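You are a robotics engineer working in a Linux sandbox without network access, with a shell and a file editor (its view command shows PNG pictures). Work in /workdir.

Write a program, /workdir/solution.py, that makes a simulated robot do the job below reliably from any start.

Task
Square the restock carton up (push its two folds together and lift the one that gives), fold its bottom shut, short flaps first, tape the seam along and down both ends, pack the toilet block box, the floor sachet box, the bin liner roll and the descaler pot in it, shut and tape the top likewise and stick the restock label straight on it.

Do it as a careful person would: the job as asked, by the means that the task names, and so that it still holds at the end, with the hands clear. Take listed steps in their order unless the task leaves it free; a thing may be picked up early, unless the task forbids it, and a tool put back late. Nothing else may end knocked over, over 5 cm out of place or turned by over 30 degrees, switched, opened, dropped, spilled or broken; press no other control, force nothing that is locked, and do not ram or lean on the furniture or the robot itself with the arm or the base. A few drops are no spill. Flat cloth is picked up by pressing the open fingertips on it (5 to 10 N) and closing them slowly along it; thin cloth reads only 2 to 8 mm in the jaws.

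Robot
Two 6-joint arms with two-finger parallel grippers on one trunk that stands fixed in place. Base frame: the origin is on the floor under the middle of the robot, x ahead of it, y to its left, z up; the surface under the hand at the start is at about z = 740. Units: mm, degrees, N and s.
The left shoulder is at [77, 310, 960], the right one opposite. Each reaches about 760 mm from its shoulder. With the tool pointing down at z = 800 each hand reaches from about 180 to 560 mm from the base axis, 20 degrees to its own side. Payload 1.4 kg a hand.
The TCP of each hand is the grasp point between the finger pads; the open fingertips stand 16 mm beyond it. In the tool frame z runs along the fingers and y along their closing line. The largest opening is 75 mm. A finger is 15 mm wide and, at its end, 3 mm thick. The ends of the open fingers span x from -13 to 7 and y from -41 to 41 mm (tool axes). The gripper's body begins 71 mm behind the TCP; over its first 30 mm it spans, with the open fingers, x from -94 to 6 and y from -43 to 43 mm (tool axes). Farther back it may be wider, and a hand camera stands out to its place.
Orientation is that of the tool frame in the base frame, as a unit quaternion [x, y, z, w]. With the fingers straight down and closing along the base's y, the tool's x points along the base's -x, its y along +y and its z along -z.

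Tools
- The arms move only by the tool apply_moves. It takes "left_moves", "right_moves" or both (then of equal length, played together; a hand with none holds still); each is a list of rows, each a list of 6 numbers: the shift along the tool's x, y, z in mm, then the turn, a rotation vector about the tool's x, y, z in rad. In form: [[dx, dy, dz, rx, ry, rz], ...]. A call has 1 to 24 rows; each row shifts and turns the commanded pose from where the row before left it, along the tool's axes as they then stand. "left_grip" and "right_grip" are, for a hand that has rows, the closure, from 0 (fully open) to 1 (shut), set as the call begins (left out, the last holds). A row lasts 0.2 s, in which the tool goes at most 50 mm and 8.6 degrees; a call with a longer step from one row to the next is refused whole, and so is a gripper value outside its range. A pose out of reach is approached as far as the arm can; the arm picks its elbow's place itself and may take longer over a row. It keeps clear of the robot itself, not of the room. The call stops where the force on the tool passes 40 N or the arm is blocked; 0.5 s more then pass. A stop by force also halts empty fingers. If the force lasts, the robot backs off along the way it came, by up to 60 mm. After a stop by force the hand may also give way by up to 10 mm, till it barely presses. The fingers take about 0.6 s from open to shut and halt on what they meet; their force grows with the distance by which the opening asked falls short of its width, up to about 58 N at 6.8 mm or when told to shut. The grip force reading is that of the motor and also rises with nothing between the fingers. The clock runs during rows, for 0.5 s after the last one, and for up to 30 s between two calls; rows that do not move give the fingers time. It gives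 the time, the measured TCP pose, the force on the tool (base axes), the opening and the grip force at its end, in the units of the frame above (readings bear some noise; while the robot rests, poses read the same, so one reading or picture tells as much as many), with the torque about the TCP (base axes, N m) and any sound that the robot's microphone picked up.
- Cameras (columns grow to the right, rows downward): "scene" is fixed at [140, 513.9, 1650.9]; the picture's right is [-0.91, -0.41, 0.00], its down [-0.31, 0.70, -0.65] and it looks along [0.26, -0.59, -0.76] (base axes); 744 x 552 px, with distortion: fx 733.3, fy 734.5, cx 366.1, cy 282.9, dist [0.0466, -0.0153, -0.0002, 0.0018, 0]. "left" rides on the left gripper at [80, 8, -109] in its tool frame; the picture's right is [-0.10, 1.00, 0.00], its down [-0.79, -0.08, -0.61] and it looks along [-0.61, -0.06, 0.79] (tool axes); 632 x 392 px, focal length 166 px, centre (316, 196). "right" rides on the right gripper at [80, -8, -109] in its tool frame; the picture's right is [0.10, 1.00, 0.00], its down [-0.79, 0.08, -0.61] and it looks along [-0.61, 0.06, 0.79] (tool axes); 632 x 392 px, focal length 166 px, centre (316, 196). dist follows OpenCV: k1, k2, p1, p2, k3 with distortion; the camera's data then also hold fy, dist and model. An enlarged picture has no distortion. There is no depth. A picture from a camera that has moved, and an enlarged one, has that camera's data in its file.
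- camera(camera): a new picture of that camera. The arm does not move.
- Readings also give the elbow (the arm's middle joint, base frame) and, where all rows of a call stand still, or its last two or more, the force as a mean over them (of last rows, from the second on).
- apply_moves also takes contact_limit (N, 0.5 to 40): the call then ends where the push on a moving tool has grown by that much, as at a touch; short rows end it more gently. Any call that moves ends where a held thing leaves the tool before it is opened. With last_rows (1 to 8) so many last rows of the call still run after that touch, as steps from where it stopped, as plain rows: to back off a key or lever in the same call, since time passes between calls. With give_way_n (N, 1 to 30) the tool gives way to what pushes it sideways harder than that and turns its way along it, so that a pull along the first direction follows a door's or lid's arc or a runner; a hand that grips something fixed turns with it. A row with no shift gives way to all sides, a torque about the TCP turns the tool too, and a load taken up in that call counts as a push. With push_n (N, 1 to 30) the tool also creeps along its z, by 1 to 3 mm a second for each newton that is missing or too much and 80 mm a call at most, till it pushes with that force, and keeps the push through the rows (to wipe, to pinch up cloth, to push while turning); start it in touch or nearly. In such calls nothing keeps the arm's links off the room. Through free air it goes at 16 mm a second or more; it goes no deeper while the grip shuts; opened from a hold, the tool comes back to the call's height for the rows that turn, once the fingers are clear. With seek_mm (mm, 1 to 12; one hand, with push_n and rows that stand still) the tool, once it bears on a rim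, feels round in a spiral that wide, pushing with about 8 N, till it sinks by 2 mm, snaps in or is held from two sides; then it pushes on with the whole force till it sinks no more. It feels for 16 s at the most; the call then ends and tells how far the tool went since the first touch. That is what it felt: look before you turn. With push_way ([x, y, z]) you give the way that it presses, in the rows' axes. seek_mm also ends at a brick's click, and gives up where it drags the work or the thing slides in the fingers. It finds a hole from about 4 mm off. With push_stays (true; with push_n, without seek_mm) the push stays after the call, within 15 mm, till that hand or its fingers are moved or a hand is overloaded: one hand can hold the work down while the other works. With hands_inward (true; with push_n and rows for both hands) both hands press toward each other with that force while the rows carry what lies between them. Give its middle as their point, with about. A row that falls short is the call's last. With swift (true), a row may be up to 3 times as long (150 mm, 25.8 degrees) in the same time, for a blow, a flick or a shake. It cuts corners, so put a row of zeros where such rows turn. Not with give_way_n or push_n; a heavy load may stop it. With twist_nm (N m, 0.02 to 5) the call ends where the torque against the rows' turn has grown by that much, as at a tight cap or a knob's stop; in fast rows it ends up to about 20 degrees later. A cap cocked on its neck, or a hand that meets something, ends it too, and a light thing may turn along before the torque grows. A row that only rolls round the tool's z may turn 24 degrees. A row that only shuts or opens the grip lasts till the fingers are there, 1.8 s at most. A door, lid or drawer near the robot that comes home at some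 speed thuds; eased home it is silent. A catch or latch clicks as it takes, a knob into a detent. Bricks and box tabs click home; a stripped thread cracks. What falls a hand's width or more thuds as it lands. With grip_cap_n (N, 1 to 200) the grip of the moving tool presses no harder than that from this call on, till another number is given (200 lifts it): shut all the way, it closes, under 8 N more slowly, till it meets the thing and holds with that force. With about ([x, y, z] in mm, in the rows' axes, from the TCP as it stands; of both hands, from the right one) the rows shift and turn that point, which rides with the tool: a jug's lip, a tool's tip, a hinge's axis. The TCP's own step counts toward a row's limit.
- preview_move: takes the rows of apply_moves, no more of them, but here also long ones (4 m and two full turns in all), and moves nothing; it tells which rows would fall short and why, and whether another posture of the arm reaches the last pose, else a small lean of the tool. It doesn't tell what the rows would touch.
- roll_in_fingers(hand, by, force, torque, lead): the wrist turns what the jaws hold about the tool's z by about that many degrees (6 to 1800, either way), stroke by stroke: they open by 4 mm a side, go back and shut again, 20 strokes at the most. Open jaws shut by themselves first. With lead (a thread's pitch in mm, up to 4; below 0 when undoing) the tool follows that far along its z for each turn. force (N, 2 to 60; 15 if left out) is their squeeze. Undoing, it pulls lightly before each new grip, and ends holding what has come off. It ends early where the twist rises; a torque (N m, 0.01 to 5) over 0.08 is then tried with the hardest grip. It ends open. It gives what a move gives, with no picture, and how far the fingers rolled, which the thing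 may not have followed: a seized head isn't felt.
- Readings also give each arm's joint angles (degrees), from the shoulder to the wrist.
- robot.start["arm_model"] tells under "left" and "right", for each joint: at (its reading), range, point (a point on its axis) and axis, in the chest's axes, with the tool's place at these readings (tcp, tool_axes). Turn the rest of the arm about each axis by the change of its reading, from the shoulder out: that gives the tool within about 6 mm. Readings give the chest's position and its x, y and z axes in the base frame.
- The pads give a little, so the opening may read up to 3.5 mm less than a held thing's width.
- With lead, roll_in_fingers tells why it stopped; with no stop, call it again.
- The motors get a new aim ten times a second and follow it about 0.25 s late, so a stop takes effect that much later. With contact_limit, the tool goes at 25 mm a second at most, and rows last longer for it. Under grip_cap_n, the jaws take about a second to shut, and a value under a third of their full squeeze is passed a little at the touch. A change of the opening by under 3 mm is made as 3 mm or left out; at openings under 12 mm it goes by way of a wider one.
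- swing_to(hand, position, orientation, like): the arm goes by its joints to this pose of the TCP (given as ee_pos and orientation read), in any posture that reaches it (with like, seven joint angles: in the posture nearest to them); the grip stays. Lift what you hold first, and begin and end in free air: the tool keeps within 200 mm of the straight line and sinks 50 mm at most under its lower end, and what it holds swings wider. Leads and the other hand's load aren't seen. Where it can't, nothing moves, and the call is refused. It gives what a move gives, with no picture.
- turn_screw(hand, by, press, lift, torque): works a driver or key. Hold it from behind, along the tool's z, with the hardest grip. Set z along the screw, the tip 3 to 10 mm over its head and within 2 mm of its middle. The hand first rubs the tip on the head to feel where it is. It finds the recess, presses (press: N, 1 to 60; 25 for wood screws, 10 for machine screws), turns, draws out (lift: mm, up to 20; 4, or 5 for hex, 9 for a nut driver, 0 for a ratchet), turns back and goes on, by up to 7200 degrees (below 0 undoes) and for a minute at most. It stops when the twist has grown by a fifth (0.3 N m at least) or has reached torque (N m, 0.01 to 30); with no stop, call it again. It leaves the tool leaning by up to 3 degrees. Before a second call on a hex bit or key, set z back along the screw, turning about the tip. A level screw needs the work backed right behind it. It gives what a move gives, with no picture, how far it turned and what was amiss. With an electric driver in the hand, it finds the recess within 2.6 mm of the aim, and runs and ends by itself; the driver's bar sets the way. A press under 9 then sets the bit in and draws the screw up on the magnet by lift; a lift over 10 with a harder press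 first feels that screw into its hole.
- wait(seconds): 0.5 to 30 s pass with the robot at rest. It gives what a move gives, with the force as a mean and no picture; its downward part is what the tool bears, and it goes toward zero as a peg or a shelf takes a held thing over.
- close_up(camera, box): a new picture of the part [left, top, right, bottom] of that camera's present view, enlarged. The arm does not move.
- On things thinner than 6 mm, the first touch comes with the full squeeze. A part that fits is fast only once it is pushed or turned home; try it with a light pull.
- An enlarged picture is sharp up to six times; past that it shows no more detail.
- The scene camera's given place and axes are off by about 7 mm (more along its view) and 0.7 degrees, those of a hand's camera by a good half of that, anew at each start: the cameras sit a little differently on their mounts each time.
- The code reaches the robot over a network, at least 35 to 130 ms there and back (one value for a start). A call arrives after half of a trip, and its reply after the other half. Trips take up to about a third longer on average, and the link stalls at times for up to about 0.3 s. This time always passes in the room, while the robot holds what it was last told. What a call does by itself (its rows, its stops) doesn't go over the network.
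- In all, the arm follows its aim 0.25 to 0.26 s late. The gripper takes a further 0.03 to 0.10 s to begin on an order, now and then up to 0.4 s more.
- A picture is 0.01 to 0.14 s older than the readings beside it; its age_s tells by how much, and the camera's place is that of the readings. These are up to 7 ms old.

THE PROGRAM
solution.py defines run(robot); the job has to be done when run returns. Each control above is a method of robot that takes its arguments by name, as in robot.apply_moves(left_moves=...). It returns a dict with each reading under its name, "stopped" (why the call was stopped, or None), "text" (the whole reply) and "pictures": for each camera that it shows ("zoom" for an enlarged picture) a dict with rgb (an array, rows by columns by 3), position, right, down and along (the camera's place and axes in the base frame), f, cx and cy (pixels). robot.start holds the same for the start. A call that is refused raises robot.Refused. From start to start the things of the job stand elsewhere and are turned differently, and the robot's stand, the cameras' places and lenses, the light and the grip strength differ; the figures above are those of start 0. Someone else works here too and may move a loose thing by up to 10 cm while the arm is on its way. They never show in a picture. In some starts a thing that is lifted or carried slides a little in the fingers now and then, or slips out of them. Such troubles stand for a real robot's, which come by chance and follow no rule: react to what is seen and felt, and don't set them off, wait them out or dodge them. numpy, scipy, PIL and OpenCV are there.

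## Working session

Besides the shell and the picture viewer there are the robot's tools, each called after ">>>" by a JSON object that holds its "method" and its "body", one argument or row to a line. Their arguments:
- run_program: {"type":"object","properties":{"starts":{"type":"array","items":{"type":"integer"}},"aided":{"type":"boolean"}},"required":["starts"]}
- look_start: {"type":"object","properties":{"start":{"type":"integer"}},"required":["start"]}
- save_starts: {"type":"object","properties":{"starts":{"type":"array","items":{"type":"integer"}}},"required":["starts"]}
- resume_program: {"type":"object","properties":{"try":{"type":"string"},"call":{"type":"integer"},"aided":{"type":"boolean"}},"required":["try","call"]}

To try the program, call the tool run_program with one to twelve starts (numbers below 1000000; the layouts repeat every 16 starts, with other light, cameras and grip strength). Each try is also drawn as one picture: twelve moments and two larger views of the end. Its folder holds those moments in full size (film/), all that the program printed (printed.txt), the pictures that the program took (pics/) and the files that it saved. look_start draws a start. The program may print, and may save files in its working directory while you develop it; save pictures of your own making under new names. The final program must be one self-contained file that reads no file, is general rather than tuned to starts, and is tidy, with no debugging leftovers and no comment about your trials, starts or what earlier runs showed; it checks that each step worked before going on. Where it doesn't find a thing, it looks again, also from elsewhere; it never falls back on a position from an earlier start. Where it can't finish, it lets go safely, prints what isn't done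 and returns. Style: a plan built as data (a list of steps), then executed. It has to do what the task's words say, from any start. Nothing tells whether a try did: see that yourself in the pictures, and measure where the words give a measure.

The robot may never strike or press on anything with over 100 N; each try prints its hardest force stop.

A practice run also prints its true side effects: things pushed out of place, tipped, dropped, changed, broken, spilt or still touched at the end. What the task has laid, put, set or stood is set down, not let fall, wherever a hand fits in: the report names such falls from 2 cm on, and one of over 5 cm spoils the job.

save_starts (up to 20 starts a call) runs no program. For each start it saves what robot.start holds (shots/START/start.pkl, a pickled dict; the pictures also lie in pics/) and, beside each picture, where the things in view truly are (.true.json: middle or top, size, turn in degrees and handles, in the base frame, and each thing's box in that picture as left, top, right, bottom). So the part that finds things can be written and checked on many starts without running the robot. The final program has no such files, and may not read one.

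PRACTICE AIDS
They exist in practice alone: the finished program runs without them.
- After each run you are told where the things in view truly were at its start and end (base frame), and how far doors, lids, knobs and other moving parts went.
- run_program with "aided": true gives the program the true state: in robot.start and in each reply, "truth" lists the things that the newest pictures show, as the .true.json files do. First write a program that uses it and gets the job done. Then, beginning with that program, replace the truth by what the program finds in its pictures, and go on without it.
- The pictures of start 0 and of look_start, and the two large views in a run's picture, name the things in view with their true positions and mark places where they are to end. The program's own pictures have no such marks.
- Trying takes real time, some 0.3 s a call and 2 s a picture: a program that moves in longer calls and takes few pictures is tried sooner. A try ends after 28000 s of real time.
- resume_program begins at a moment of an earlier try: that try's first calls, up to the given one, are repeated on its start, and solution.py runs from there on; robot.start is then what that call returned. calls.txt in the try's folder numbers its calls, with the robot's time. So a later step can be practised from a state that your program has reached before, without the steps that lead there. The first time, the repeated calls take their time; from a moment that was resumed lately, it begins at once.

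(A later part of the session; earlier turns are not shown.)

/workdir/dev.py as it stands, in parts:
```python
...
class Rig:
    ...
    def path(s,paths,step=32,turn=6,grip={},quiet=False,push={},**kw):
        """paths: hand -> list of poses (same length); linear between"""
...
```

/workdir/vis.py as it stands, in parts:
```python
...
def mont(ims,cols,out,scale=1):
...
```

```bash
cd /workdir; cat carton.py devjob.py; cat last.sh pic.py
```

```text
from sight import *
from typing import Callable, NamedTuple
# ---------------------------------------------------------------- the carton
LONG, WIDE, FLAP, BOARD, TOP = 240.0, 170.0, 85.0, 4.0, 53.0
INSIDE = -44.0
UPRIGHT, ON_FLAPS = TABLE + TOP, TABLE + 136      # heights of its middle
STATION = np.array([445, -130])     # where both arms work best on it
FOLDING, PACKING, TAPING = 75, 77, 112      # its seam's turns from the line to the right shoulder
LABEL_PLACE = pose([0, 20, TOP + 3], spin(UP, 180))
STRAIGHT, SHUT = (0, 0, 0, 0), (90, 90, 90, 90)
TABLE_TOP = np.array([325.0, 600.0])
RIM = (46.5, 46.5, 51.0, 51.0)      # creases of the flaps, from the middle of the walls


class Form(NamedTuple):
    """How the opened carton is folded. Flap angles (0 straight, 90 shut) go in the order +x, -x, +y, -y."""
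    upper: tuple = STRAIGHT
    lower: tuple = STRAIGHT
    corner: float = 90
    taped: bool = False


def carton(T, form):
    """The opened carton as blocks. T lies in its middle, x along the seam, z toward the upper flaps."""
    blocks = []
    for k, out in enumerate(level(np.array([form.corner - 90, form.corner + 90, 90, -90]))):
        middle = (-1) ** k * (level(0) * LONG if k < 2 else level(form.corner) * WIDE) / 2
        length = WIDE if k < 2 else LONG
        blocks.append(block(T @ pose(middle, axes(UP, out)), (BOARD, length + BOARD, 2 * RIM[k])))
        for way, angle in ((UP, form.upper[k]), (-UP, form.lower[k])):
            along = cos(angle) * way - sin(angle) * out
            frame = pose(middle + way * RIM[k], axes(along, cos(angle) * out + sin(angle) * way))
            blocks.append(block(T @ frame, (BOARD, length - 6, FLAP), UP * FLAP / 2))
    return blocks


def flap_frame(k, angle):
    """Frame on the crease of an upper flap, in the carton's axes: z up the flap, x out of its outer face."""
    out = level([0, 180, 90, -90][k])
    return pose(out * (LONG, WIDE)[k // 2] / 2 + UP * RIM[k], axes(UP, out)) @ pose(NONE, spin([0, -1, 0], angle))


def carton_model(T, form):
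    """The look of the opened carton, lying or standing on the table as T says."""
    blocks, lines, paint = carton(np.eye(4), form), [], []
    bends = np.transpose([STRAIGHT, form.upper, form.lower]).ravel()
    for k, (centre, R, (x, y, z)) in enumerate(blocks):
        inner, outer = (centre + rectangle(-y, y, -z, z, side * x)[:, [2, 0, 1]] @ R.T for side in (-1, 1))
        lines += [outer if bends[k] > 20 else outer[1:], inner[1:]] if k % 3 else [outer[1:3], outer[3:], inner[1:3]]
        paint.append(('card', filled(outer)[::2]))
    x, y = grid(*[np.arange(-210, 211, 35)] * 2)
    ground = place(np.linalg.inv(T), np.c_[T[0, 3] + x, T[1, 3] + y, 0 * x + TABLE])
    paint.append(('table', ground[clearance(ground[:, None], 0, blocks) < 110][::2]))
    if form.taped:
        paint = [(colour, points[(np.abs(points[:, 1]) > 30) | (points[:, 2] < -20)]) for colour, points in paint]
        lines, paint = lines + [TAPE], paint + [('orange', filled(TAPE))]
    return Model(lines, paint, blocks)


TAPE = rectangle(-122, 122, -24, 24, TOP + 0.5)
FLOOR = block(pose([500, 0, TABLE - 500]), (3000, 3000, 1000))
GUN = np.array([(0, 0, c, 12) for c in (-17, 0, 17)] + [(-12, 22, c, 7) for c in (-20, 20)]
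               + [(a, b, c, 14) for a, b in ((-25, 8), (-50, 14)) for c in (-15, 15)]
               + [(-105 + 25 * cos(t), 59 + 25 * sin(t), 0, 33) for t in range(0, 360, 60)]
               + [(a, 33.5, 0, 18) for a in (-175, -200, -225, -255, -280)], float)
HANDLE = np.array([-235, 33.5, 0])
GUN_MIDDLE = np.array([-130, 45, 0])


def gun_grip(along, lean, flip):
    """The tool on the handle, in the gun's frame (x to the roller, y to the roll's side); flip 1 has the camera ahead."""
    return pose([along, HANDLE[1], 0], axes([sin(lean), 0, -cos(lean)], [flip, 0, 0]))


TAPING_GRIP = gun_grip(-195, 12, 1)


def gun_pose(box, x, z, gam, cant=0):
    x, z, gam = np.asarray(x, float), np.asarray(z) + TOP, np.asarray(gam, float)
    R = spin(UP, cant) @ spin([0, 1, 0], gam) @ np.array([[1, 0, 0], [0, 0, 1.], [0, -1, 0]])
    return box @ pose(np.stack([x, 0 * gam, z], -1), R)


class Good(NamedTuple):
    size: tuple
    colour: str
    slot: tuple         # its place in the carton
    turns: tuple        # the ways in which it may lie there


GOODS = {'toilet block box': Good((100, 52, 40), 'blue', (53, -47), (0, 180)),
         'floor sachet box': Good((85, 48, 36), 'green', (-57, -47), (-10, 0, 10, 170, 180, 190)),
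         'bin liner roll': Good((120, 44, 36), 'yellow', (43, 16), (0, 180)),
         'descaler pot': Good((52, 52, 41), 'red', (-62, 22), tuple(range(0, 360, 20)))}


class Load(NamedTuple):
    balls: np.ndarray   # spheres that fill it
    width: float        # between the jaws
    squeeze: float
    weight: float
    middle: np.ndarray


def balls(length, width, height):
    x, y = grid(np.linspace(-1, 1, 4) * (length - height) / 2, np.array([-1, 1]) * (width - height) / 2)
    return np.c_[x, y, 0 * x, 0 * x + height / 2]


LOADS = {'tape gun': Load(GUN, 22, 200, 4.2, GUN_MIDDLE),
         **{name: Load(balls(*good.size), good.size[1], 25, 1.0, NONE) for name, good in GOODS.items()}}


def packet(good):
    """A printed box with a coloured stripe along one side of its top."""
    (x, y, z), colour = np.array(good.size) / 2, good.colour
    sides = np.array([[(a, b, z), (a, b, -z)] for a in (-x, x) for b in (-y, y)])
    return Model([rectangle(-x, x, -y, y, z), rectangle(-x, x, y - 15, y, z), rectangle(-x, x, -y, y, -z), *sides],
                 [(colour, filled(rectangle(-x, x, y - 15, y, z))), ('white', filled(rectangle(-x, x, -y, y - 15, z)))],
                 [block(np.eye(4), good.size)])


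def slanted(outline):
    return outline @ spin([1, 0, 0], 54).T


FOLD_A, FOLD_B, FOLD_C = 120.0, -120.0, -290.0      # along the flat carton: left fold, hinge under it, right fold
LABEL, FEEDER = rectangle(-45.5, 45.5, -57, 57, 0), rectangle(-59, 59, -33, 85, -1)
LEAFLET = slanted(rectangle(-210, 210, -164, 164, 0))
MODELS = {
    'toilet block box': packet(GOODS['toilet block box']),
    'floor sachet box': packet(GOODS['floor sachet box']),
    'bin liner roll': Model([rectangle(-59, 59, -22, 22, 0), *[np.array([(x, -14, 13), (x, 0, 18), (x, 14, 13)]) for x in (-30, 30)]],
                            [('yellow', filled(rectangle(-30, 30, -18, 18, 10))),
                             *[('dark', filled(rectangle(x, x + 28, -18, 18, 10))[::2]) for x in (-60, 32)]]),
    'descaler pot': Model([circle(0, 0, 26, 20.5)], [('red', filled(circle(0, 0, 26, 20.5))), ('red', filled(circle(0, 0, 26, 17)))]),
    'label': Model([LABEL, FEEDER[1:]], [('white', filled(LABEL)), ('dark', dotted(FEEDER[1:] * 0.92, 16)[0])]),
    'tape gun': Model([circle(-105, 59, 54, 24), circle(-105, 59, 37, 26), rectangle(-295, -175, 22.5, 44.5, 16), circle(0, 0, 12, 27)],
                      [('red', filled(circle(-105, 59, 37, 26))), ('orange', circle(-105, 59, 46, 24)),
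                       ('red', filled(rectangle(-295, -175, 22.5, 44.5, 16))), ('dark', circle(0, 0, 6, 27)[::3])]),
    'flat carton': Model([rectangle(FOLD_C, -53, -136, 136, 10), rectangle(-47, FOLD_A, -131.5, 131.5, 8)],
                         [('card', filled(rectangle(FOLD_C, FOLD_A, -134, 134, 8))),
                          ('table', dotted(rectangle(FOLD_C - 18, FOLD_A + 18, -152, 152, 0), 70)[0])]),
    'stuck label': Model([LABEL], [('white', filled(LABEL))]),
    'table': Model([rectangle(-325, 325, -600, 600, 0)], [('table', dotted(rectangle(-300, 300, -570, 570, 0), 90)[0])]),
    'leaflet': Model([LEAFLET], [('white', dotted(LEAFLET * 0.95, 50)[0]), ('table', dotted(LEAFLET[:2] - [0, 25, 0], 50)[0])])}

SOLIDS = {  # size, centre and slant of the blocks that fill each thing
    **{name: [(good.size, NONE, 0)] for name, good in GOODS.items()},
    'label': [((120, 118, 75), (0, 26, -38.5), 0), ((91, 26, 1), (0, -45, -1), 0)],
    'tape gun': [((104, 66, 50), (-105, 59, -4), 0), ((66, 104, 50), (-105, 59, -4), 0),
                 ((125, 24, 44), (-235, 33.5, -7), 0), ((64, 40, 54), (-20, 8, -2), 0)],
    'flat carton': [((410, 270, 9), (-85, 0, 2), 0)],
    'leaflet': [((424, 332, 60), (0, 0, -31), 54)],
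    'table': [((100, 3000, 2000), (385, 0, 0), 0)]}
SEARCH = {  # where a thing is sought at first: middle, heading, and how far off each may be
    'table': ((580, -260, TABLE), -15, (160, 200), 40),
    'leaflet': ((680, -300, TABLE + 132.6), -100, (240, 280), 50),
    'label': ((660, 50, LABEL_HEIGHT), -100, (180, 260), 80),
    'tape gun': ((500, -600, TABLE + 29), 0, (330, 220), 70),
    'flat carton': ((440, -150, TABLE + 2), 85, (180, 220), 70),
    **{name: ((460, 130, TABLE + good.size[2] / 2), 0, (280, 300), 180) for name, good in GOODS.items()}}
import sys,pickle,builtins,traceback,os,resource,time
from job import *
START=time.time()
np.set_printoptions(precision=1,suppress=True,linewidth=200)
def log(*a):
    with open('log.txt','a') as f: builtins.print(*[round(float(v),2) if isinstance(v,(float,np.floating)) else v for v in a],file=f)
import job as _j,scene as _s
_j.print=_s.print=lambda *a:log('PRINT',*a)
OFF0={'left':np.array([-.65,.2,.6,1.85,-2.05,-4.75]),'right':np.array([.1,.05,-.45,-4.85,.35,-1.6])}
BASE0={'left':np.array([10.3,-1,3.2]),'right':np.array([-20.5,1.9,1.])}
PIV={'left top':(120,0,46.5),'right top':(-120,0,46.5),'back top':(0,85,51),'front top':(0,-85,51),'left bottom':(120,0,-46.5),'right bottom':(-120,0,-46.5),'back bottom':(0,85,-51),'front bottom':(0,-85,-51)}
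def kabsch(A,B):
    A,B=np.array(A,float),np.array(B,float); R=Rotation.align_vectors(B-B.mean(0),A-A.mean(0))[0].as_matrix(); return pose(B.mean(0),R,A.mean(0))
class Dev(Job):
    n=0; t=0; truth={}; last=None; shown=()
    def __getstate__(s): return {k:v for k,v in s.__dict__.items() if k not in('robot','last')}
    def note(s,*a): log('  ',*a)
    def begin(s,k,what): s.k=k; log('#####',k,what,'t',s.t,'call',s.n,'cpu',round(time.process_time()),'real',round(time.time()-START)); s.mark()
    def trouble(s,e):
        log('!!!!! TROUBLE',repr(e)[:300],[f.lineno for f in traceback.extract_tb(e.__traceback__)])
        s.troubles=getattr(s,'troubles',0)+1
        s.watch('trouble',800,None if 'carton' in s.at else [450,-130,780])
        if s.troubles>getattr(s,'most',6): raise SystemError('enough')
    def take(s,r):
        super().take(r); s.last=r; s.t=r.get('time_s',s.t)
        if r.get('pictures') and not getattr(s,'pictured',0): s.truth={}
        s.pictured=bool(r.get('pictures'))
        s.truth={**s.truth,**{t['name']:t for t in r.get('truth',[])}}
        if hasattr(s,'started'): s.n+=1
        extra=[l for l in r.get('text','').split('\n') if l and not l.startswith(('time_s','chest','left_','right_','left joints','right joints','stops so far','Camera','camera','The picture','zoom')) and 'rip' not in l]
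        if extra and not r.get('pictures'): log('  >>',s.n,s.t,str(extra)[:300])
        return r
    def move(s,*a,**k):
        if s.t>getattr(s,'until',1750): raise SystemError('time is up')
        try: super().move(*a,**k)
        finally:
            with open('all.txt','a') as f: builtins.print(s.n,s.t,*[f'| {a.name[0]} {place(a.now,a.point).round()} e{(place(a.now,a.point)-place(a.aim,a.point)).round()} P{np.round(a.push)} F{a.force.round()} w{a.width:.0f} q{a.q.round()}' for a in s.arms],file=f)
    def mark(s,tag=''):
        os.makedirs('st',exist_ok=True); pickle.dump(s,open(f'st/{s.n}.pkl','wb'))
        if tag: log('== mark',s.n,tag)
    def zoom_at(s,c,X,size):
        from vis import proj
        if c=='scene': p=s.scene; Wd,Hd=744,552
        else:
            a=getattr(s,c); k=a.side; T=a.now; R=T[:3,:3]; Wd,Hd=632,392
            p=dict(position=T[:3,3]+R@[80,8*k,-109],right=R@[-.098*k,.995,0],down=R@[-.79,-.078*k,-.608],along=R@[-.605,-.06*k,.794],f=166,cx=316,cy=196)
        u,v=proj(p,np.array(X,float)); z=(np.array(X)-p['position'])@p['along']
        if not np.isfinite(u): u,v,z=316,196,1
        w=min(p['f']*size/z,Wd); hh=w*Hd/Wd
        u=np.clip(u,w/2,Wd-w/2); v=np.clip(v,hh/2,Hd-hh/2)
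        return s.take(s.robot.close_up(camera=c,box=[int(b) for b in (u-w/2,v-hh/2,u+w/2,v+hh/2)]))
    def true_box(s):
        A,B=[],[]
        for k,p in PIV.items():
            t=s.truth.get(f'restock carton {k} flap')
            if t: A.append(p); B.append(t['pivot'])
        return kabsch(A,B) if len(A)>=3 else None
    def true_pose(s,n):
        if n=='carton':
            T=s.true_box()
            if T is None: return None
            return T
        if n=='flat carton':
            t=s.truth.get('restock carton'); return t and pose(np.array(t['centre']),spin(UP,t['yaw']+180.))
        t=next((t for k,t in s.truth.items() if k.endswith({'label':'restock label'}.get(n,n))),None)
        if not t: return None
        return pose(np.array(t['handles'][0]),spin(UP,t['yaw']),HANDLE) if 'gun' in n else pose(np.array(t['centre']),spin(UP,t['yaw']))
    def sighted(s,name,views,T,shares):
        Q=s.true_pose(name); s.ns=getattr(s,'ns',0)+1
        log('  see',s.ns,name,len(views),T[:3,3].round(),round(heading(T[:3,0])),(shares*100).round(),*(() if Q is None else ('ERR',(T-Q)[:3,3].round(),round(wrap(heading(T[:3,0])-heading(Q[:3,0]),180),1))))
        if len(views)<8: os.makedirs('see',exist_ok=True); pickle.dump(dict(name=name,views=views,guess=s.at[name],T=T,Q=Q,form=s.form,maybe=s.maybe,truth=s.truth,at=s.at),open(f'see/{s.ns}.pkl','wb'))
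    def roller(s,row): Tape(s).L(str(tuple(round(float(v),1) for v in row)))
    def upright(s):
        T=s.true_box()
        if T is not None:
            x=T[:3,0]*np.sign(T[:3,0]@s.box[:3,0]); s.box=pose(T[:3,3],axes(UP,x))
    def watch(s,tag,size=650,at=None,cam='scene'):
        s.shown=next((v for f in traceback.extract_stack() for k,v in (('pack',tuple(GOODS)),('_label',('restock label',))) if f.name.endswith(k)),())
        r=s.zoom_at(cam,s.box[:3,3]+[0,0,40] if at is None else at,size)
        os.makedirs('w',exist_ok=True); cv2.imwrite(f'w/{s.n:04d} {tag}.png',r['pictures']['zoom']['rgb'][...,::-1])
        log(f'{tag} #{s.n} t{s.t:.0f}',*[f'| {a.name[0]} {a.tip.round()} err {(a.tip-place(a.aim,TIP)).round()} F{a.force.round()} w{a.width:.0f}' for a in s.arms])
        T=s.true_box(); ang={n[15:].replace(' flap','').replace(' wall','W').replace(' bottom','B').replace(' top','T').replace('ront','').replace('ack','').replace('eft','').replace('ight',''):round(t['now']) for n,t in s.truth.items() if n.startswith('restock carton') and 'now' in t}
        log('     ',*(() if T is None else (T[:3,3].round(),'hd',round(heading(T[:3,0])),'z',(T[:3,2]*100).round())),' '.join(f'{k}{v}' for k,v in sorted(ang.items())),*[(k[:5],t['centre'],t['yaw'],t['tilt']) for k,t in s.truth.items() if any(k.endswith(n) for n in s.shown)])
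        s.mark()
def load(robot,run,call):
    s=pickle.load(open(f'/workdir/runs/{run}/st/{call}.pkl','rb')); s.robot=robot; s.n=call
    Rig.take(s,robot.start); return s
def fresh(robot,cache=True):
    s=Dev(robot); s.started=True; s.cache=cache
    s.scene={k:np.array(v) if isinstance(v,list) else v for k,v in robot.start['pictures']['scene'].items() if k!='rgb'}
    return s
def stock(s):
    f='/workdir/sv/c%s.pkl'%os.getcwd().split('start')[-1]
    if s.cache and os.path.exists(f):
        cal,s.at=pickle.load(open(f,'rb'))
        for a,c in zip(s.arms,cal): a.offset,a.base,a.lens,a.tint,a.eye,a.focal=c; s.rest(a)
    else:
        t=time.process_time(); Job.take_stock(s); log('stock',s.t,'cpu',time.process_time()-t)
        pickle.dump(([(a.offset,a.base,a.lens,a.tint,a.eye,a.focal) for a in s.arms],s.at),open(f,'wb'))
PLAN[0]=PLAN[0]._replace(action=stock)
def guard(f):
    def run(robot):
        try: f(robot)
        except Exception: log(traceback.format_exc()[-700:])
    return run
def true_gun(j):
    t=j.truth.get('red tape gun')
    return t and (t['centre'],t['yaw'],t['tilt'],t['handles'],t['size'])
class Tape:
    def __init__(s,j): s.j=j; s.u=j.box[:3,0]
    def L(s,tag):
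        j=s.j; R=j.right; G=np.linalg.inv(j.box)@R.now@np.linalg.inv(TAPING_GRIP); A=np.linalg.inv(j.box)@R.aim@np.linalg.inv(TAPING_GRIP)
        log(tag,f'#{j.n} roller',G[:3,3]-[0,0,53],'err',G[:3,3]-A[:3,3],'gam',round(np.degrees(np.arctan2(-G[2,0],G[0,0]))),'tilt',(G[:3,2][[0,2]]*57.3),'F',R.force@j.box[:3,:3],'w',R.width,'L',place(np.linalg.inv(j.box),j.left.tip).round(),'rip',j.heard.count('rip'),'SNAP'*j.heard.count('snap')); j.mark()
#!/bin/bash
# last.sh START [fromline] : log of the newest run of that start
d=$(ls -d /workdir/runs/*_start$1 | tail -1); echo $d; tail -n +${2:-1} $d/log.txt | grep -v "^  see [1-9] " | sed 's/\[ */[/g; s/\. /  /g; s/\.\]/]/g; s/  */ /g' | cut -c1-${W:-230}; tail -5 $d/printed.txt
"""pic.py START first last [cols scale]: montage of the watch pictures of the newest run"""
import sys,glob,os
from vis import *
d=sorted(glob.glob(f'/workdir/runs/*_start{sys.argv[1]}'))[-1]
a=sys.argv[2:]; fs=[f for f in sorted(glob.glob(d+'/w/*.png')) if int(a[0])<=int(os.path.basename(f)[:4])<=int(a[1])]
ims=[]
for f in fs:
    i=np.array(Image.open(f).convert('RGB')); cv2.putText(i,os.path.basename(f)[:-4].lstrip('0'),(5,35),0,1.2,(0,255,255),2); ims.append(i)
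mont(ims,int(a[2]) if len(a)>2 else 4,'v/a.png',float(a[3]) if len(a)>3 else .5)
```

```bash
cd /workdir; ./last.sh 0 | head -90
```

```text
/workdir/runs/062_start0
##### 0 find the things t 0.0 call 0 cpu 0 real 0
##### 1 make room for the carton t 0.0 call 0 cpu 0 real 0
 station [440 -130] flat [-0 0 0 0 0 -0]
 carry toilet block box score 0.97 left [395 130] 20
gripped #5 t9 | l [413 98 752] err [-3 1 -3] F[-4 3 1] w52 | r [254 -479 1002] err [0 0 -0] F[0 0 0] w75
 [426 -199 725] hd 101 z [99 7 12] bB0 bW178 fB0 fT0 lB0 lT0 lW2
lowered #10 t14 | l [395 133 753] err [-1 3 -2] F[-2 1 1] w52 | r [254 -479 1002] err [0 0 -0] F[-0 0 0] w75
 [426 -199 725] hd 101 z [99 7 12] bB0 bW178 fB0 fT0 lB0 lT0 lW2
 carry bin liner roll score 0.56 right [305 -770] 160
gripped #20 t32 | l [302 451 987] err [-2 -1 -0] F[2 0 1] w75 | r [622 -11 750] err [-2 -1 -6] F[-3 -2 1] w44
 [414 -199 725] hd 79 z [99 -7 -12] bT0 bW178 fB0 fT0 lB0 lT0 lW2
lowered #26 t43 | l [302 451 987] err [-2 -1 -0] F[2 0 0] w75 | r [314 -777 762] err [-1 -4 6] F[-1 3 3] w44
 
##### 2 square the carton up t 45.9 call 29 cpu 2 real 116
 square both score 1.08
 table [413.9 -0.9 742.7] [418.3 -438.7 747.2]
 7.2 [-0.7 -0.5 -3.4] miss 0
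 7.2 [-2 -0.7 -0.3] miss -2.59
lifted #46 t78 | l [412 -4 744] err [-2 -3 1] F[2 9 4] w0 | r [413 -364 851] err [-0 7 2] F[0 -8 0] w40
 [419 -192 783] hd 88 z [100 -0 -8] bB0 bT0 bW147 fB0 fT0 lB0 lT0 lW33 rB0
 405.52 390.36
pressed #51 t88 | l [304 450 988] err [-0 -1 -0] F[2 0 -0] w0 | r [416 -227 927] err [2 5 13] F[-1 -0 17] w39
 [420 -122 829] hd 90 z [100 -0 0] bB0 bT0 bW90 fB0 fT0 lB0 lT0 lW90 rB0
over #53 t93 | l [304 451 988] err [-0 -0 0] F[1 -1 -1] w0 | r [416 -125 878] err [2 -16 23] F[-4 -9 22] w40
 [420 -88 786] hd 90 z [100 0 0] bB0 bT0 bW45 fB0 fT0 lW135 rB0 rT0 rW135
##### 3 stand it bottom up t 101.5 call 57 cpu 4 real 267
 stand up right score 1.51 top 62 z [0.7 0 -0.7]
pinched #64 t118 | l [304 452 989] err [-0 0 2] F[0 -0 -0] w0 | r [512 -183 1024] err [-1 -2 -4] F[-4 -1 0] w3
 [529 -169 893] hd 89 z [77 0 -63] bB-4 bT0 bW99 fB0 lB0 lW81 rB0 rT0 rW81
tipped #67 t124 | l [304 452 989] err [-0 1 2] F[1 0 -1] w0 | r [396 -151 1026] err [-0 -1 -3] F[-6 -3 -4] w3
 [364 -143 900] hd 96 z [46 6 -88] bB1 bT0 bW99 fB0 lB0 lW81 rB0 rT0 rW81
##### 4 lay the tape gun ready t 133.2 call 73 cpu 7 real 344
 carry tape gun score 0.96 right [570 -510] 40
gripped #78 t144 | l [304 453 990] err [-0 1 3] F[1 0 -0] w0 | r [405 -599 757] err [1 -1 -0] F[-0 -1 2] w22
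 rB0 rW80
lowered #83 t150 | l [304 453 990] err [-0 1 3] F[1 0 -0] w0 | r [400 -616 759] err [1 -6 2] F[5 -4 -1] w22
 rB0 rW80
##### 5 fold the short bottom flaps in t 153.2 call 86 cpu 7 real 388
 fold a short flap left score 0.63 z [0.3 -0.5 -0.8] [0.3 -0.5 -0.8]
 fold a short flap right score 1.14 z [0.3 0.5 -0.8] [0.3 0.5 -0.8]
short in #91 t168 | l [417 -66 906] err [9 5 15] F[-2 3 12] w0 | r [506 -187 953] err [34 3 62] F[-4 -0 23] w0
 [449 -129 876] hd 115 z [-6 -8 -100] bB-4 bT4 bW164 fB-13 fT-14 lB4 lT0 lW16 rB5
free #93 t170 | l [405 -57 958] err [-2 4 -8] F[3 -4 -0] w0 | r [474 -204 973] err [0 -4 8] F[-4 -0 -2] w0
 [429 -132 877] hd 120 z [-5 -6 -100] bB-2 bT1 bW148 fB-2 fT0 lB4 lT0 lW32 rB3
 short flaps 76.8
PRINT Could not fold the short bottom flaps in: a short flap has not gone down.
!!!!! TROUBLE Failed('a short flap has not gone down') [655, 326]
trouble #94 t170 | l [405 -57 958] err [-2 4 -8] F[3 -4 -0] w0 | r [474 -204 973] err [0 -4 8] F[-4 -0 -2] w0
 [429 -132 877] hd 120 z [-5 -6 -100] bB-2 bT1 bW148 fB-2 fT0 lB4 lT0 lW32 rB3
##### 5 fold the short bottom flaps in t 190.6 call 105 cpu 9 real 494
 fold a short flap left score 0.77 z [0.3 -0.7 -0.7] [0.3 -0.5 -0.8]
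 fold a short flap right score 0.73 z [0.3 0.5 -0.8] [-0.1 0.6 -0.8]
short in #110 t206 | l [336 9 861] err [-25 27 -29] F[-4 7 -0] w0 | r [467 -109 896] err [10 -6 6] F[-4 -1 8] w0
 [378 -60 878] hd -173 z [1 -5 -100] bB0 bT0 bW153 fB-1 fT0 lT0 lW27 rB1 rT-1
PRINT Could not fold the short bottom flaps in: a pose is out of reach of the right arm.
!!!!! TROUBLE Failed('a pose is out of reach of the right arm') [655, 321, 35, 368, 397]
trouble #111 t206 | l [336 9 861] err [-25 27 -29] F[-4 7 -0] w0 | r [467 -109 896] err [10 -6 6] F[-4 -1 8] w0
 [378 -60 878] hd -173 z [1 -4 -100] bB0 bT0 bW153 fB-1 fT0 lT0 lW27 rB1 rT-1
 see 10 carton 2 [529 -111 876] 150 [42 17] ERR [179 -39 1] -43.5
 see 11 carton 3 [350 -96 876] 78 [56 7] ERR [-16 -24 -4] 64.3
 see 12 carton 4 [288 -75 876] -150 [54 12] ERR [-68 -9 -0] 16.2
PRINT While letting go: the carton is not to be found.
!!!!! TROUBLE Failed('the carton is not to be found') [462, 86]
trouble #130 t241 | l [352 148 1030] err [-0 0 -2] F[-3 3 -3] w20 | r [321 -43 1111] err [0 -1 1] F[1 0 1] w20
 [356 -66 876] hd -166 z [0 0 -100] bB0 bT0 bW136 fB0 fT0 lB2 lT0 lW44 rB2 rT-1 rW44
 see 13 carton 1 [352 -56 876] 139 [71 1] ERR [2 15 1] -55.1
 see 14 carton 2 [289 -34 876] 162 [55 7] ERR [-74 26 1] -31.5
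 see 15 carton 4 [555 -55 876] 153 [49 20] ERR [199 11 -0] -40.4
##### 5 fold the short bottom flaps in t 267.8 call 145 cpu 16 real 660
 fold a short flap left score 0.8 z [0.7 0 -0.7] [0.6 0 -0.8]
 fold a short flap right score -1.51 z [0.6 0.7 -0.3] [0.5 0.5 -0.7]
PRINT Could not fold the short bottom flaps in: the right hand cannot reach to fold a short flap.
!!!!! TROUBLE Failed('the right hand cannot reach to fold a short flap') [655, 315, 135]
trouble #146 t268 | l [290 129 983] err [1 1 1] F[4 0 3] w40 | r [405 -62 1118] err [-1 -0 -4] F[-2 -2 -3] w40
 [356 -66 876] hd -166 z [0 0 -100] bB0 bT0 bW136 fB0 fT0 lB2 lT0 lW44 rB2 rT-1 rW44
 see 16 carton 2 [546 -85 876] 149 [43 14] ERR [200 -26 -4] -44.2
 see 17 carton 4 [515 -114 876] 143 [51 8] ERR [161 -54 -1] -46.2
 see 18 carton 4 [472 -81 876] 171 [60 11] ERR [117 -20 -1] -18.7
 see 19 carton 4 [378 -74 876] 79 [73 6] ERR [24 -13 -1] 69.3
PRINT While letting go: the carton is not to be found.
!!!!! TROUBLE Failed('the carton is not to be found') [462, 86]
trouble #168 t303 | l [401 113 970] err [-1 1 -2] F[0 2 2] w60 | r [515 -203 1104] err [-1 1 1] F[1 0 -2] w60
 [354 -60 877] hd -170 z [-3 5 -100] bB0 bT0 bW136 fB0 fT0 lB2 lW44 rB2 rT-1 rW44
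 see 20 carton 2 [545 -83 876] 149 [41 13] ERR [199 -23 -4] -44.6
 see 21 carton 4 [559 -65 876] 151 [47 9] ERR [204 -4 -1] -38.4
 see 22 carton 4 [443 -84 876] 113 [54 6] ERR [98 -19 -2] -77.8
 see 23 carton 4 [384 -69 876] 82 [58 18] ERR [38 -9 -4] 68.4
##### 5 fold the short bottom flaps in t 333.5 call 188 cpu 25 real 790
 fold a short flap left score 0.79 z [0.3 -0.5 -0.8] [0.3 -0.5 -0.8]
```

```bash
cd /workdir; for s in 0 1 2 3 9 10 12 14; do echo "== $s"; ./last.sh $s | grep -A9 -m1 "##### 5" | grep -v "^free\|#####" | cut -c1-170; ./last.sh $s | grep -B3 -m1 "##### 4" | grep "see\|hd" | tail -2 | cut -c1-150; done
```

```text
== 0
 fold a short flap left score 0.63 z [0.3 -0.5 -0.8] [0.3 -0.5 -0.8]
 fold a short flap right score 1.14 z [0.3 0.5 -0.8] [0.3 0.5 -0.8]
short in #91 t168 | l [417 -66 906] err [9 5 15] F[-2 3 12] w0 | r [506 -187 953] err [34 3 62] F[-4 -0 23] w0
 [449 -129 876] hd 115 z [-6 -8 -100] bB-4 bT4 bW164 fB-13 fT-14 lB4 lT0 lW16 rB5
 [429 -132 877] hd 120 z [-5 -6 -100] bB-2 bT1 bW148 fB-2 fT0 lB4 lT0 lW32 rB3
 short flaps 76.8
PRINT Could not fold the short bottom flaps in: a short flap has not gone down.
!!!!! TROUBLE Failed('a short flap has not gone down') [655, 326]
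 [529 -169 893] hd 89 z [77 0 -63] bB-4 bT0 bW99 fB0 lB0 lW81 rB0 rT0 rW81
 [364 -143 900] hd 96 z [46 6 -88] bB1 bT0 bW99 fB0 lB0 lW81 rB0 rT0 rW81
== 1
 fold a short flap left score 0.85 z [0.3 -0.5 -0.8] [0.5 -0.4 -0.8]
 fold a short flap right score 1.16 z [0.3 0.5 -0.8] [0.3 0.5 -0.8]
short in #110 t213 | l [431 -35 858] err [-15 33 -33] F[3 -1 0] w0 | r [473 -212 871] err [-10 -20 -20] F[-2 -1 3] w0
 [429 -85 876] hd 145 z [0 0 -100] bW154 fB0 fT0 lB1 lT0 lW26 rB1 rT0 rW26
 [423 -109 879] hd 161 z [6 7 -100] bB1 bT0 bW134 fB1 lB1 lW46 rB1 rT0 rW46
 short flaps -5.07
 see 10 carton 2 [459 -153 876] 94 [51 7] ERR [45 -59 -1] -63.5
 see 11 carton 4 [350 -69 876] 119 [66 5] ERR [-63 30 -0] -42.6
 [617 -56 886] hd 108 z [81 27 -53] bB-3 bT0 bW95 fB0 lB0 lW85 rB0 rT0 rW85
 [413 -139 896] hd 97 z [33 4 -94] bB2 bT0 bW96 fB0 lB0 lW84 rB0 rT0 rW84
== 2
 fold a short flap left score 0.65 z [0.3 -0.5 -0.8] [0.5 -0.4 -0.8]
 fold a short flap right score 1.41 z [0.2 0.3 -0.9] [0.2 0.3 -0.9]
short in #78 t151 | l [384 -75 889] err [-0 3 -2] F[3 -2 5] w0 | r [445 -201 883] err [-7 -5 -8] F[0 2 4] w0
 [418 -140 876] hd 103 z [0 0 -100] bB-2 bW88 fB-1 lB133 lT0 lW92 rB133 rT0 rW92
 [416 -128 876] hd 101 z [0 0 -100] bB-1 bW92 fB-1 lB73 lT0 lW88 rB70 rT0 rW88
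 short flaps 12.53
 hold the short flaps right score 1.43 room 21.0 z [-0.1 0.6 -0.8]
 [480 -161 892] hd 84 z [78 -7 -62] bB-6 bT0 bW99 fB0 lB0 lW81 rB0 rT0 rW81
 [368 -139 896] hd 97 z [33 4 -94] bB2 bT0 bW95 fB0 lB0 lW85 rB0 rT0 rW85
== 3
 fold a short flap left score 0.64 z [0.3 -0.5 -0.8] [0.5 -0.4 -0.8]
 fold a short flap right score 1.37 z [0.2 0.3 -0.9] [0.2 0.3 -0.9]
short in #79 t160 | l [379 -56 887] err [-1 6 -4] F[4 -5 6] w0 | r [442 -183 877] err [-7 -4 -13] F[2 3 2] w0
 [414 -120 876] hd 103 z [0 -0 -100] bB-2 bW88 fB-2 lB133 lT0 lW92 rB138 rT0 rW92
 [413 -112 876] hd 101 z [0 0 -100] bB-1 bW92 fB-1 lB73 lT0 lW88 rB72 rT0 rW88
 short flaps 11.04
 hold the short flaps right score 1.37 room 21.0 z [-0.1 0.6 -0.8]
 [516 -129 884] hd 87 z [86 -2 -52] bB-4 bT0 bW99 fB0 lB0 lW81 rB0 rT0 rW81
 [363 -134 896] hd 98 z [34 5 -94] bB1 bT0 bW100 fB0 lB0 lW80 rB0 rT0 rW80
== 9
 fold a short flap left score 0.63 z [0.3 -0.5 -0.8] [0.3 -0.5 -0.8]
 fold a short flap right score 1.12 z [0.3 0.5 -0.8] [0.3 0.5 -0.8]
short in #110 t204 | l [435 -72 883] err [-1 5 -8] F[3 -2 6] w0 | r [491 -201 879] err [-7 -5 -12] F[-1 3 4] w0
 [478 -130 876] hd 105 z [0 0 -100] bW92 fB-2 fT1 lB137 lT0 lW88 rB138 rT0 rW88
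 [475 -123 876] hd 102 z [-1 0 -100] bB-1 bW92 fB-1 fT1 lB75 lT0 lW88 rB73 rW88
 short flaps 6.65
 see 11 carton 2 [474 -124 876] 103 [67 35] ERR [-1 -1 -0] 0.4
 [624 -271 891] hd 91 z [77 3 -63] bB-5 bT0 bW97 fB0 lB0 lW83 rB0 rT0 rW83
 [396 -143 900] hd 96 z [46 5 -89] bB2 bT0 bW96 fB0 lB0 lW84 rB0 rT0 rW84
== 10
 fold a short flap left score 0.83 z [0.3 -0.5 -0.8] [0.5 -0.4 -0.8]
 fold a short flap right score 1.08 z [0.3 0.5 -0.8] [0.3 0.5 -0.8]
short in #174 t342 | l [370 -17 861] err [-15 32 -30] F[3 1 0] w0 | r [414 -188 873] err [-10 -15 -18] F[-1 0 -1] w0
 [370 -61 878] hd 143 z [1 2 -100] bW158 fB-1 fT0 lB1 lT1 lW22 rB1 rT0 rW22
 [354 -90 883] hd 160 z [7 13 -99] bB1 bT0 bW134 fB0 lB1 lW46 rB1 rT0 rW46
 short flaps -3.0
 see 19 carton 2 [424 -104 876] 114 [54 7] ERR [70 -13 -7] -45.7
 see 20 carton 4 [349 -19 876] 127 [69 4] ERR [2 11 -3] -28.6
 [362 -156 906] hd 98 z [31 17 -94] bB2 bT0 bW104 fB0 lB0 lW76 rB0 rT0 rW76
 see 17 carton 1 [405 -111 876] 99 [71 28] ERR [6 19 0] 6.0
== 12
 fold a short flap left score 0.9 z [-0.2 -0.7 -0.7] [-0.3 -0.5 -0.8]
 fold a short flap right score 1.17 z [0.3 0.5 -0.8] [0.3 0.5 -0.8]
short in #119 t213 | l [390 -49 872] err [-9 25 -18] F[-10 9 -2] w0 | r [453 -209 872] err [-10 -16 -19] F[1 0 2] w0
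 [394 -93 880] hd 135 z [0 7 -100] bB0 bT0 bW161 fB0 fT0 lW19 rB0 rT0 rW19
 [365 -110 887] hd 171 z [2 28 -96] bB1 bT0 bW137 fB0 lB1 lW43 rB0 rT0 rW43
 short flaps -3.64
 see 10 carton 2 [450 -114 876] 119 [63 3] ERR [93 -7 -14] -49.2
 see 11 carton 4 [347 -17 876] 82 [61 7] ERR [-0 47 -3] -86.1
 [569 -278 893] hd 86 z [77 -4 -63] bB-4 bT0 bW99 fB0 lB0 lW81 rB0 rT0 rW81
 [355 -147 899] hd 97 z [46 7 -89] bB2 bT0 bW98 fB0 lB0 lW82 rB0 rT0 rW82
== 14
 fold a short flap left score 1.14 z [0.1 -0.6 -0.8] [0 -0.4 -0.9]
 fold a short flap right score 1.3 z [0.5 0.4 -0.8] [0.5 0.4 -0.8]
short in #83 t182 | l [385 -55 922] err [-2 18 31] F[-8 10 13] w0 | r [525 -208 945] err [52 -19 54] F[1 -1 19] w0
 [476 -131 873] hd 107 z [-1 -0 -100] bB-11 bW66 fB-17 lB29 lT-6 lW114 rB39 rT3 rW114
 [452 -129 876] hd 99 z [-0 -0 -100] bB-6 bW66 fB-10 lB18 lT-1 lW114 rB27 rT1 rW114
 short flaps 69.35
PRINT Could not fold the short bottom flaps in: a short flap has not gone down.
!!!!! TROUBLE Failed('a short flap has not gone down') [655, 326]
 [477 -45 892] hd 113 z [70 33 -63] bB-4 bT0 bW99 fB0 lB1 lW81 rB0 rT0 rW81
 [386 -138 897] hd 96 z [34 5 -94] bB2 bT0 bW102 fB0 lB1 lW78 rB0 rT0 rW78
```

```bash
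cd /workdir; cat > m3.py <<'E'
"""m3.py RUN tag starts... : montage of the first watch picture with this tag of several starts"""
import sys,glob,os
from vis import *
run,tag=sys.argv[1:3]; ims=[]
for s in sys.argv[3:]:
    fs=sorted(glob.glob(f'/workdir/runs/{run}_start{s}/w/*{tag}.png'))
    if not fs: continue
    f=fs[int(os.environ.get('N',0)) if len(fs)>int(os.environ.get('N',0)) else -1]
    i=np.array(Image.open(f).convert('RGB')); cv2.putText(i,s+': '+os.path.basename(f)[:-4].lstrip('0'),(5,35),0,1.2,(0,255,255),2); ims.append(i)
mont(ims,int(os.environ.get('C',4)),'v/a.png',float(os.environ.get('S',.5)))
E
python3 m3.py 062 "short in" 0 1 10 12 2 3 9 14
```

```text
(no output)
```

View /workdir/v/a.png

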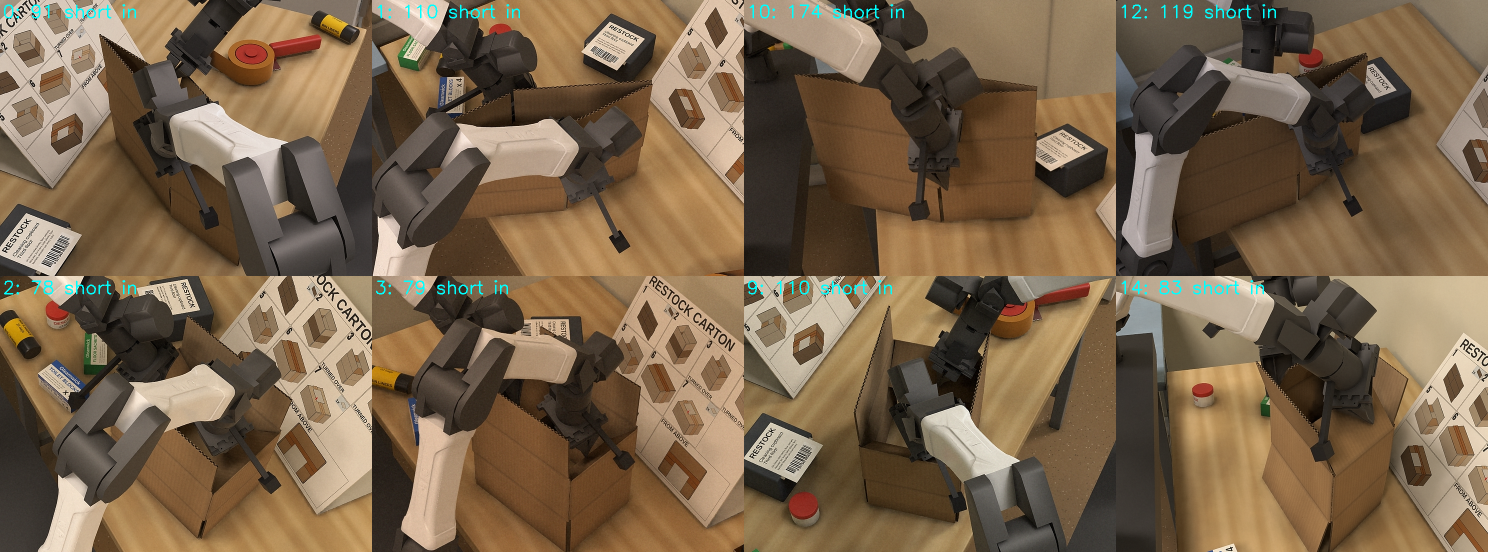

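```bash
cd /workdir; for d in runs/06[012]_*; do echo -n "$d: "; grep -A1 -m1 "^over" $d/log.txt | tr '\n' ' ' | grep -o "r \[.*w[0-9]*\|[lr]W[0-9]*\|bW[0-9]*" | tr '\n' ' ' | sed 's/\[ */[/g; s/\. /  /g; s/\.\]/]/g; s/  */ /g'; echo -n " -> "; grep -A1 -m1 "^pinched" $d/log.txt | grep -o "[lr]W[0-9]*" | head -1| tr '\n' ' '; grep -A1 -m1 "^tipped" $d/log.txt | grep -o "[lr]W[0-9]*" | head -1 | tr '\n' ' ';  grep -A1 -m1 "^short in" $d/log.txt | grep -o "[lr][WB][0-9-]*" | tr '\n' ' '; echo; done
```

```text
runs/060_start1:  -> 
runs/060_start2: r [-1 0 1] F[0 -1 -1] w0 | r [390 -91 880] err [14 3 25] F[-4 -8 18] w40 bW45 lW135 rW135  -> lW80 lW85 lB139 lW88 rB137 rW88 
runs/061_start0: r [-1 -0 1] F[2 0 1] w0 | r [457 -130 881] err [28 -10 23] F[0 -5 13] w40 bW45 lW135 rW135  -> lW81 lW83 lB140 lW88 rB137 
runs/061_start1: r [-2 2 -0] F[1 -1 -1] w0 | r [535 -38 879] err [24 -3 27] F[-2 -5 14] w40 bW45 lW135 rW135  -> lW83 lW83 lB140 lW88 rB137 rW88 
runs/061_start12:  -> 
runs/061_start14: r [-0 0 1] F[0 -1 -2] w0 | r [369 -61 878] err [4 -10 25] F[4 -7 22] w40 bW45 lW135 rW135  -> lW80 lW78 lB3 lW18 rB2 rW18 
runs/061_start2: r [-2 -0 3] F[-0 0 -2] w0 | r [387 -94 880] err [12 1 24] F[-3 -7 20] w40 bW45 lW135 rW135  -> lW80 lW81 lB139 lW88 rB137 rW88 
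runs/061_start3: r [-2 0 -0] F[2 0 0] w0 | r [471 -69 880] err [20 -2 25] F[-2 -4 11] w40 bW45 lW135 rW135  -> 
runs/061_start5:  -> 
runs/061_start9: r [1 -0 1] F[3 0 1] w0 | r [545 -219 877] err [19 -10 26] F[-1 -4 13] w40 bW45 lW135 rW135  -> lW84 lW84 lB141 lW88 rB134 rW88 
runs/062_start0: r [-0 -0 0] F[1 -1 -1] w0 | r [416 -125 878] err [2 -16 23] F[-4 -9 22] w40 bW45 lW135 rW135  -> lW81 lW81 lB4 lW16 rB5 
runs/062_start1: r [-2 -1 0] F[0 -1 -2] w0 | r [532 -10 881] err [18 -4 26] F[2 -4 13] w40 bW45 lW135 rW135  -> lW85 lW84 lB1 lW26 rB1 rW26 
runs/062_start10: r [-1 0 1] F[3 0 2] w0 | r [442 -193 864] err [-5 -5 8] F[0 -6 13] w40 bW45 lW135 rW135  -> lW80 lW76 lB1 lW22 rB1 rW22 
runs/062_start12: r [-1 -1 3] F[3 0 0] w0 | r [477 -221 878] err [13 -12 25] F[-3 -7 19] w40 bW45 lW135 rW135  -> lW81 lW82 lW19 rB0 rW19 
runs/062_start14: r [-1 1 1] F[-0 0 -2] w0 | r [355 -54 877] err [3 -14 26] F[2 -8 22] w40 bW45 lW135 rW135  -> lW81 lW78 lB29 lW114 rB39 rW114 
runs/062_start2: r [0 -2 -0] F[1 -1 -3] w0 | r [381 -91 881] err [13 3 25] F[-4 -7 18] w40 bW45 lW135 rW135  -> lW81 lW85 lB133 lW92 rB133 rW92 
runs/062_start3: r [-2 1 0] F[3 1 1] w0 | r [472 -62 881] err [22 -3 24] F[-5 -6 11] w40 bW45 lW135 rW135  -> lW81 lW80 lB133 lW92 rB138 rW92 
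runs/062_start5:  -> 
runs/062_start9: r [-1 -1 1] F[3 0 1] w0 | r [536 -221 878] err [21 -13 25] F[-2 -5 12] w40 bW45 lW135 rW135  -> lW83 lW84 lB137 lW88 rB138 rW88 
```

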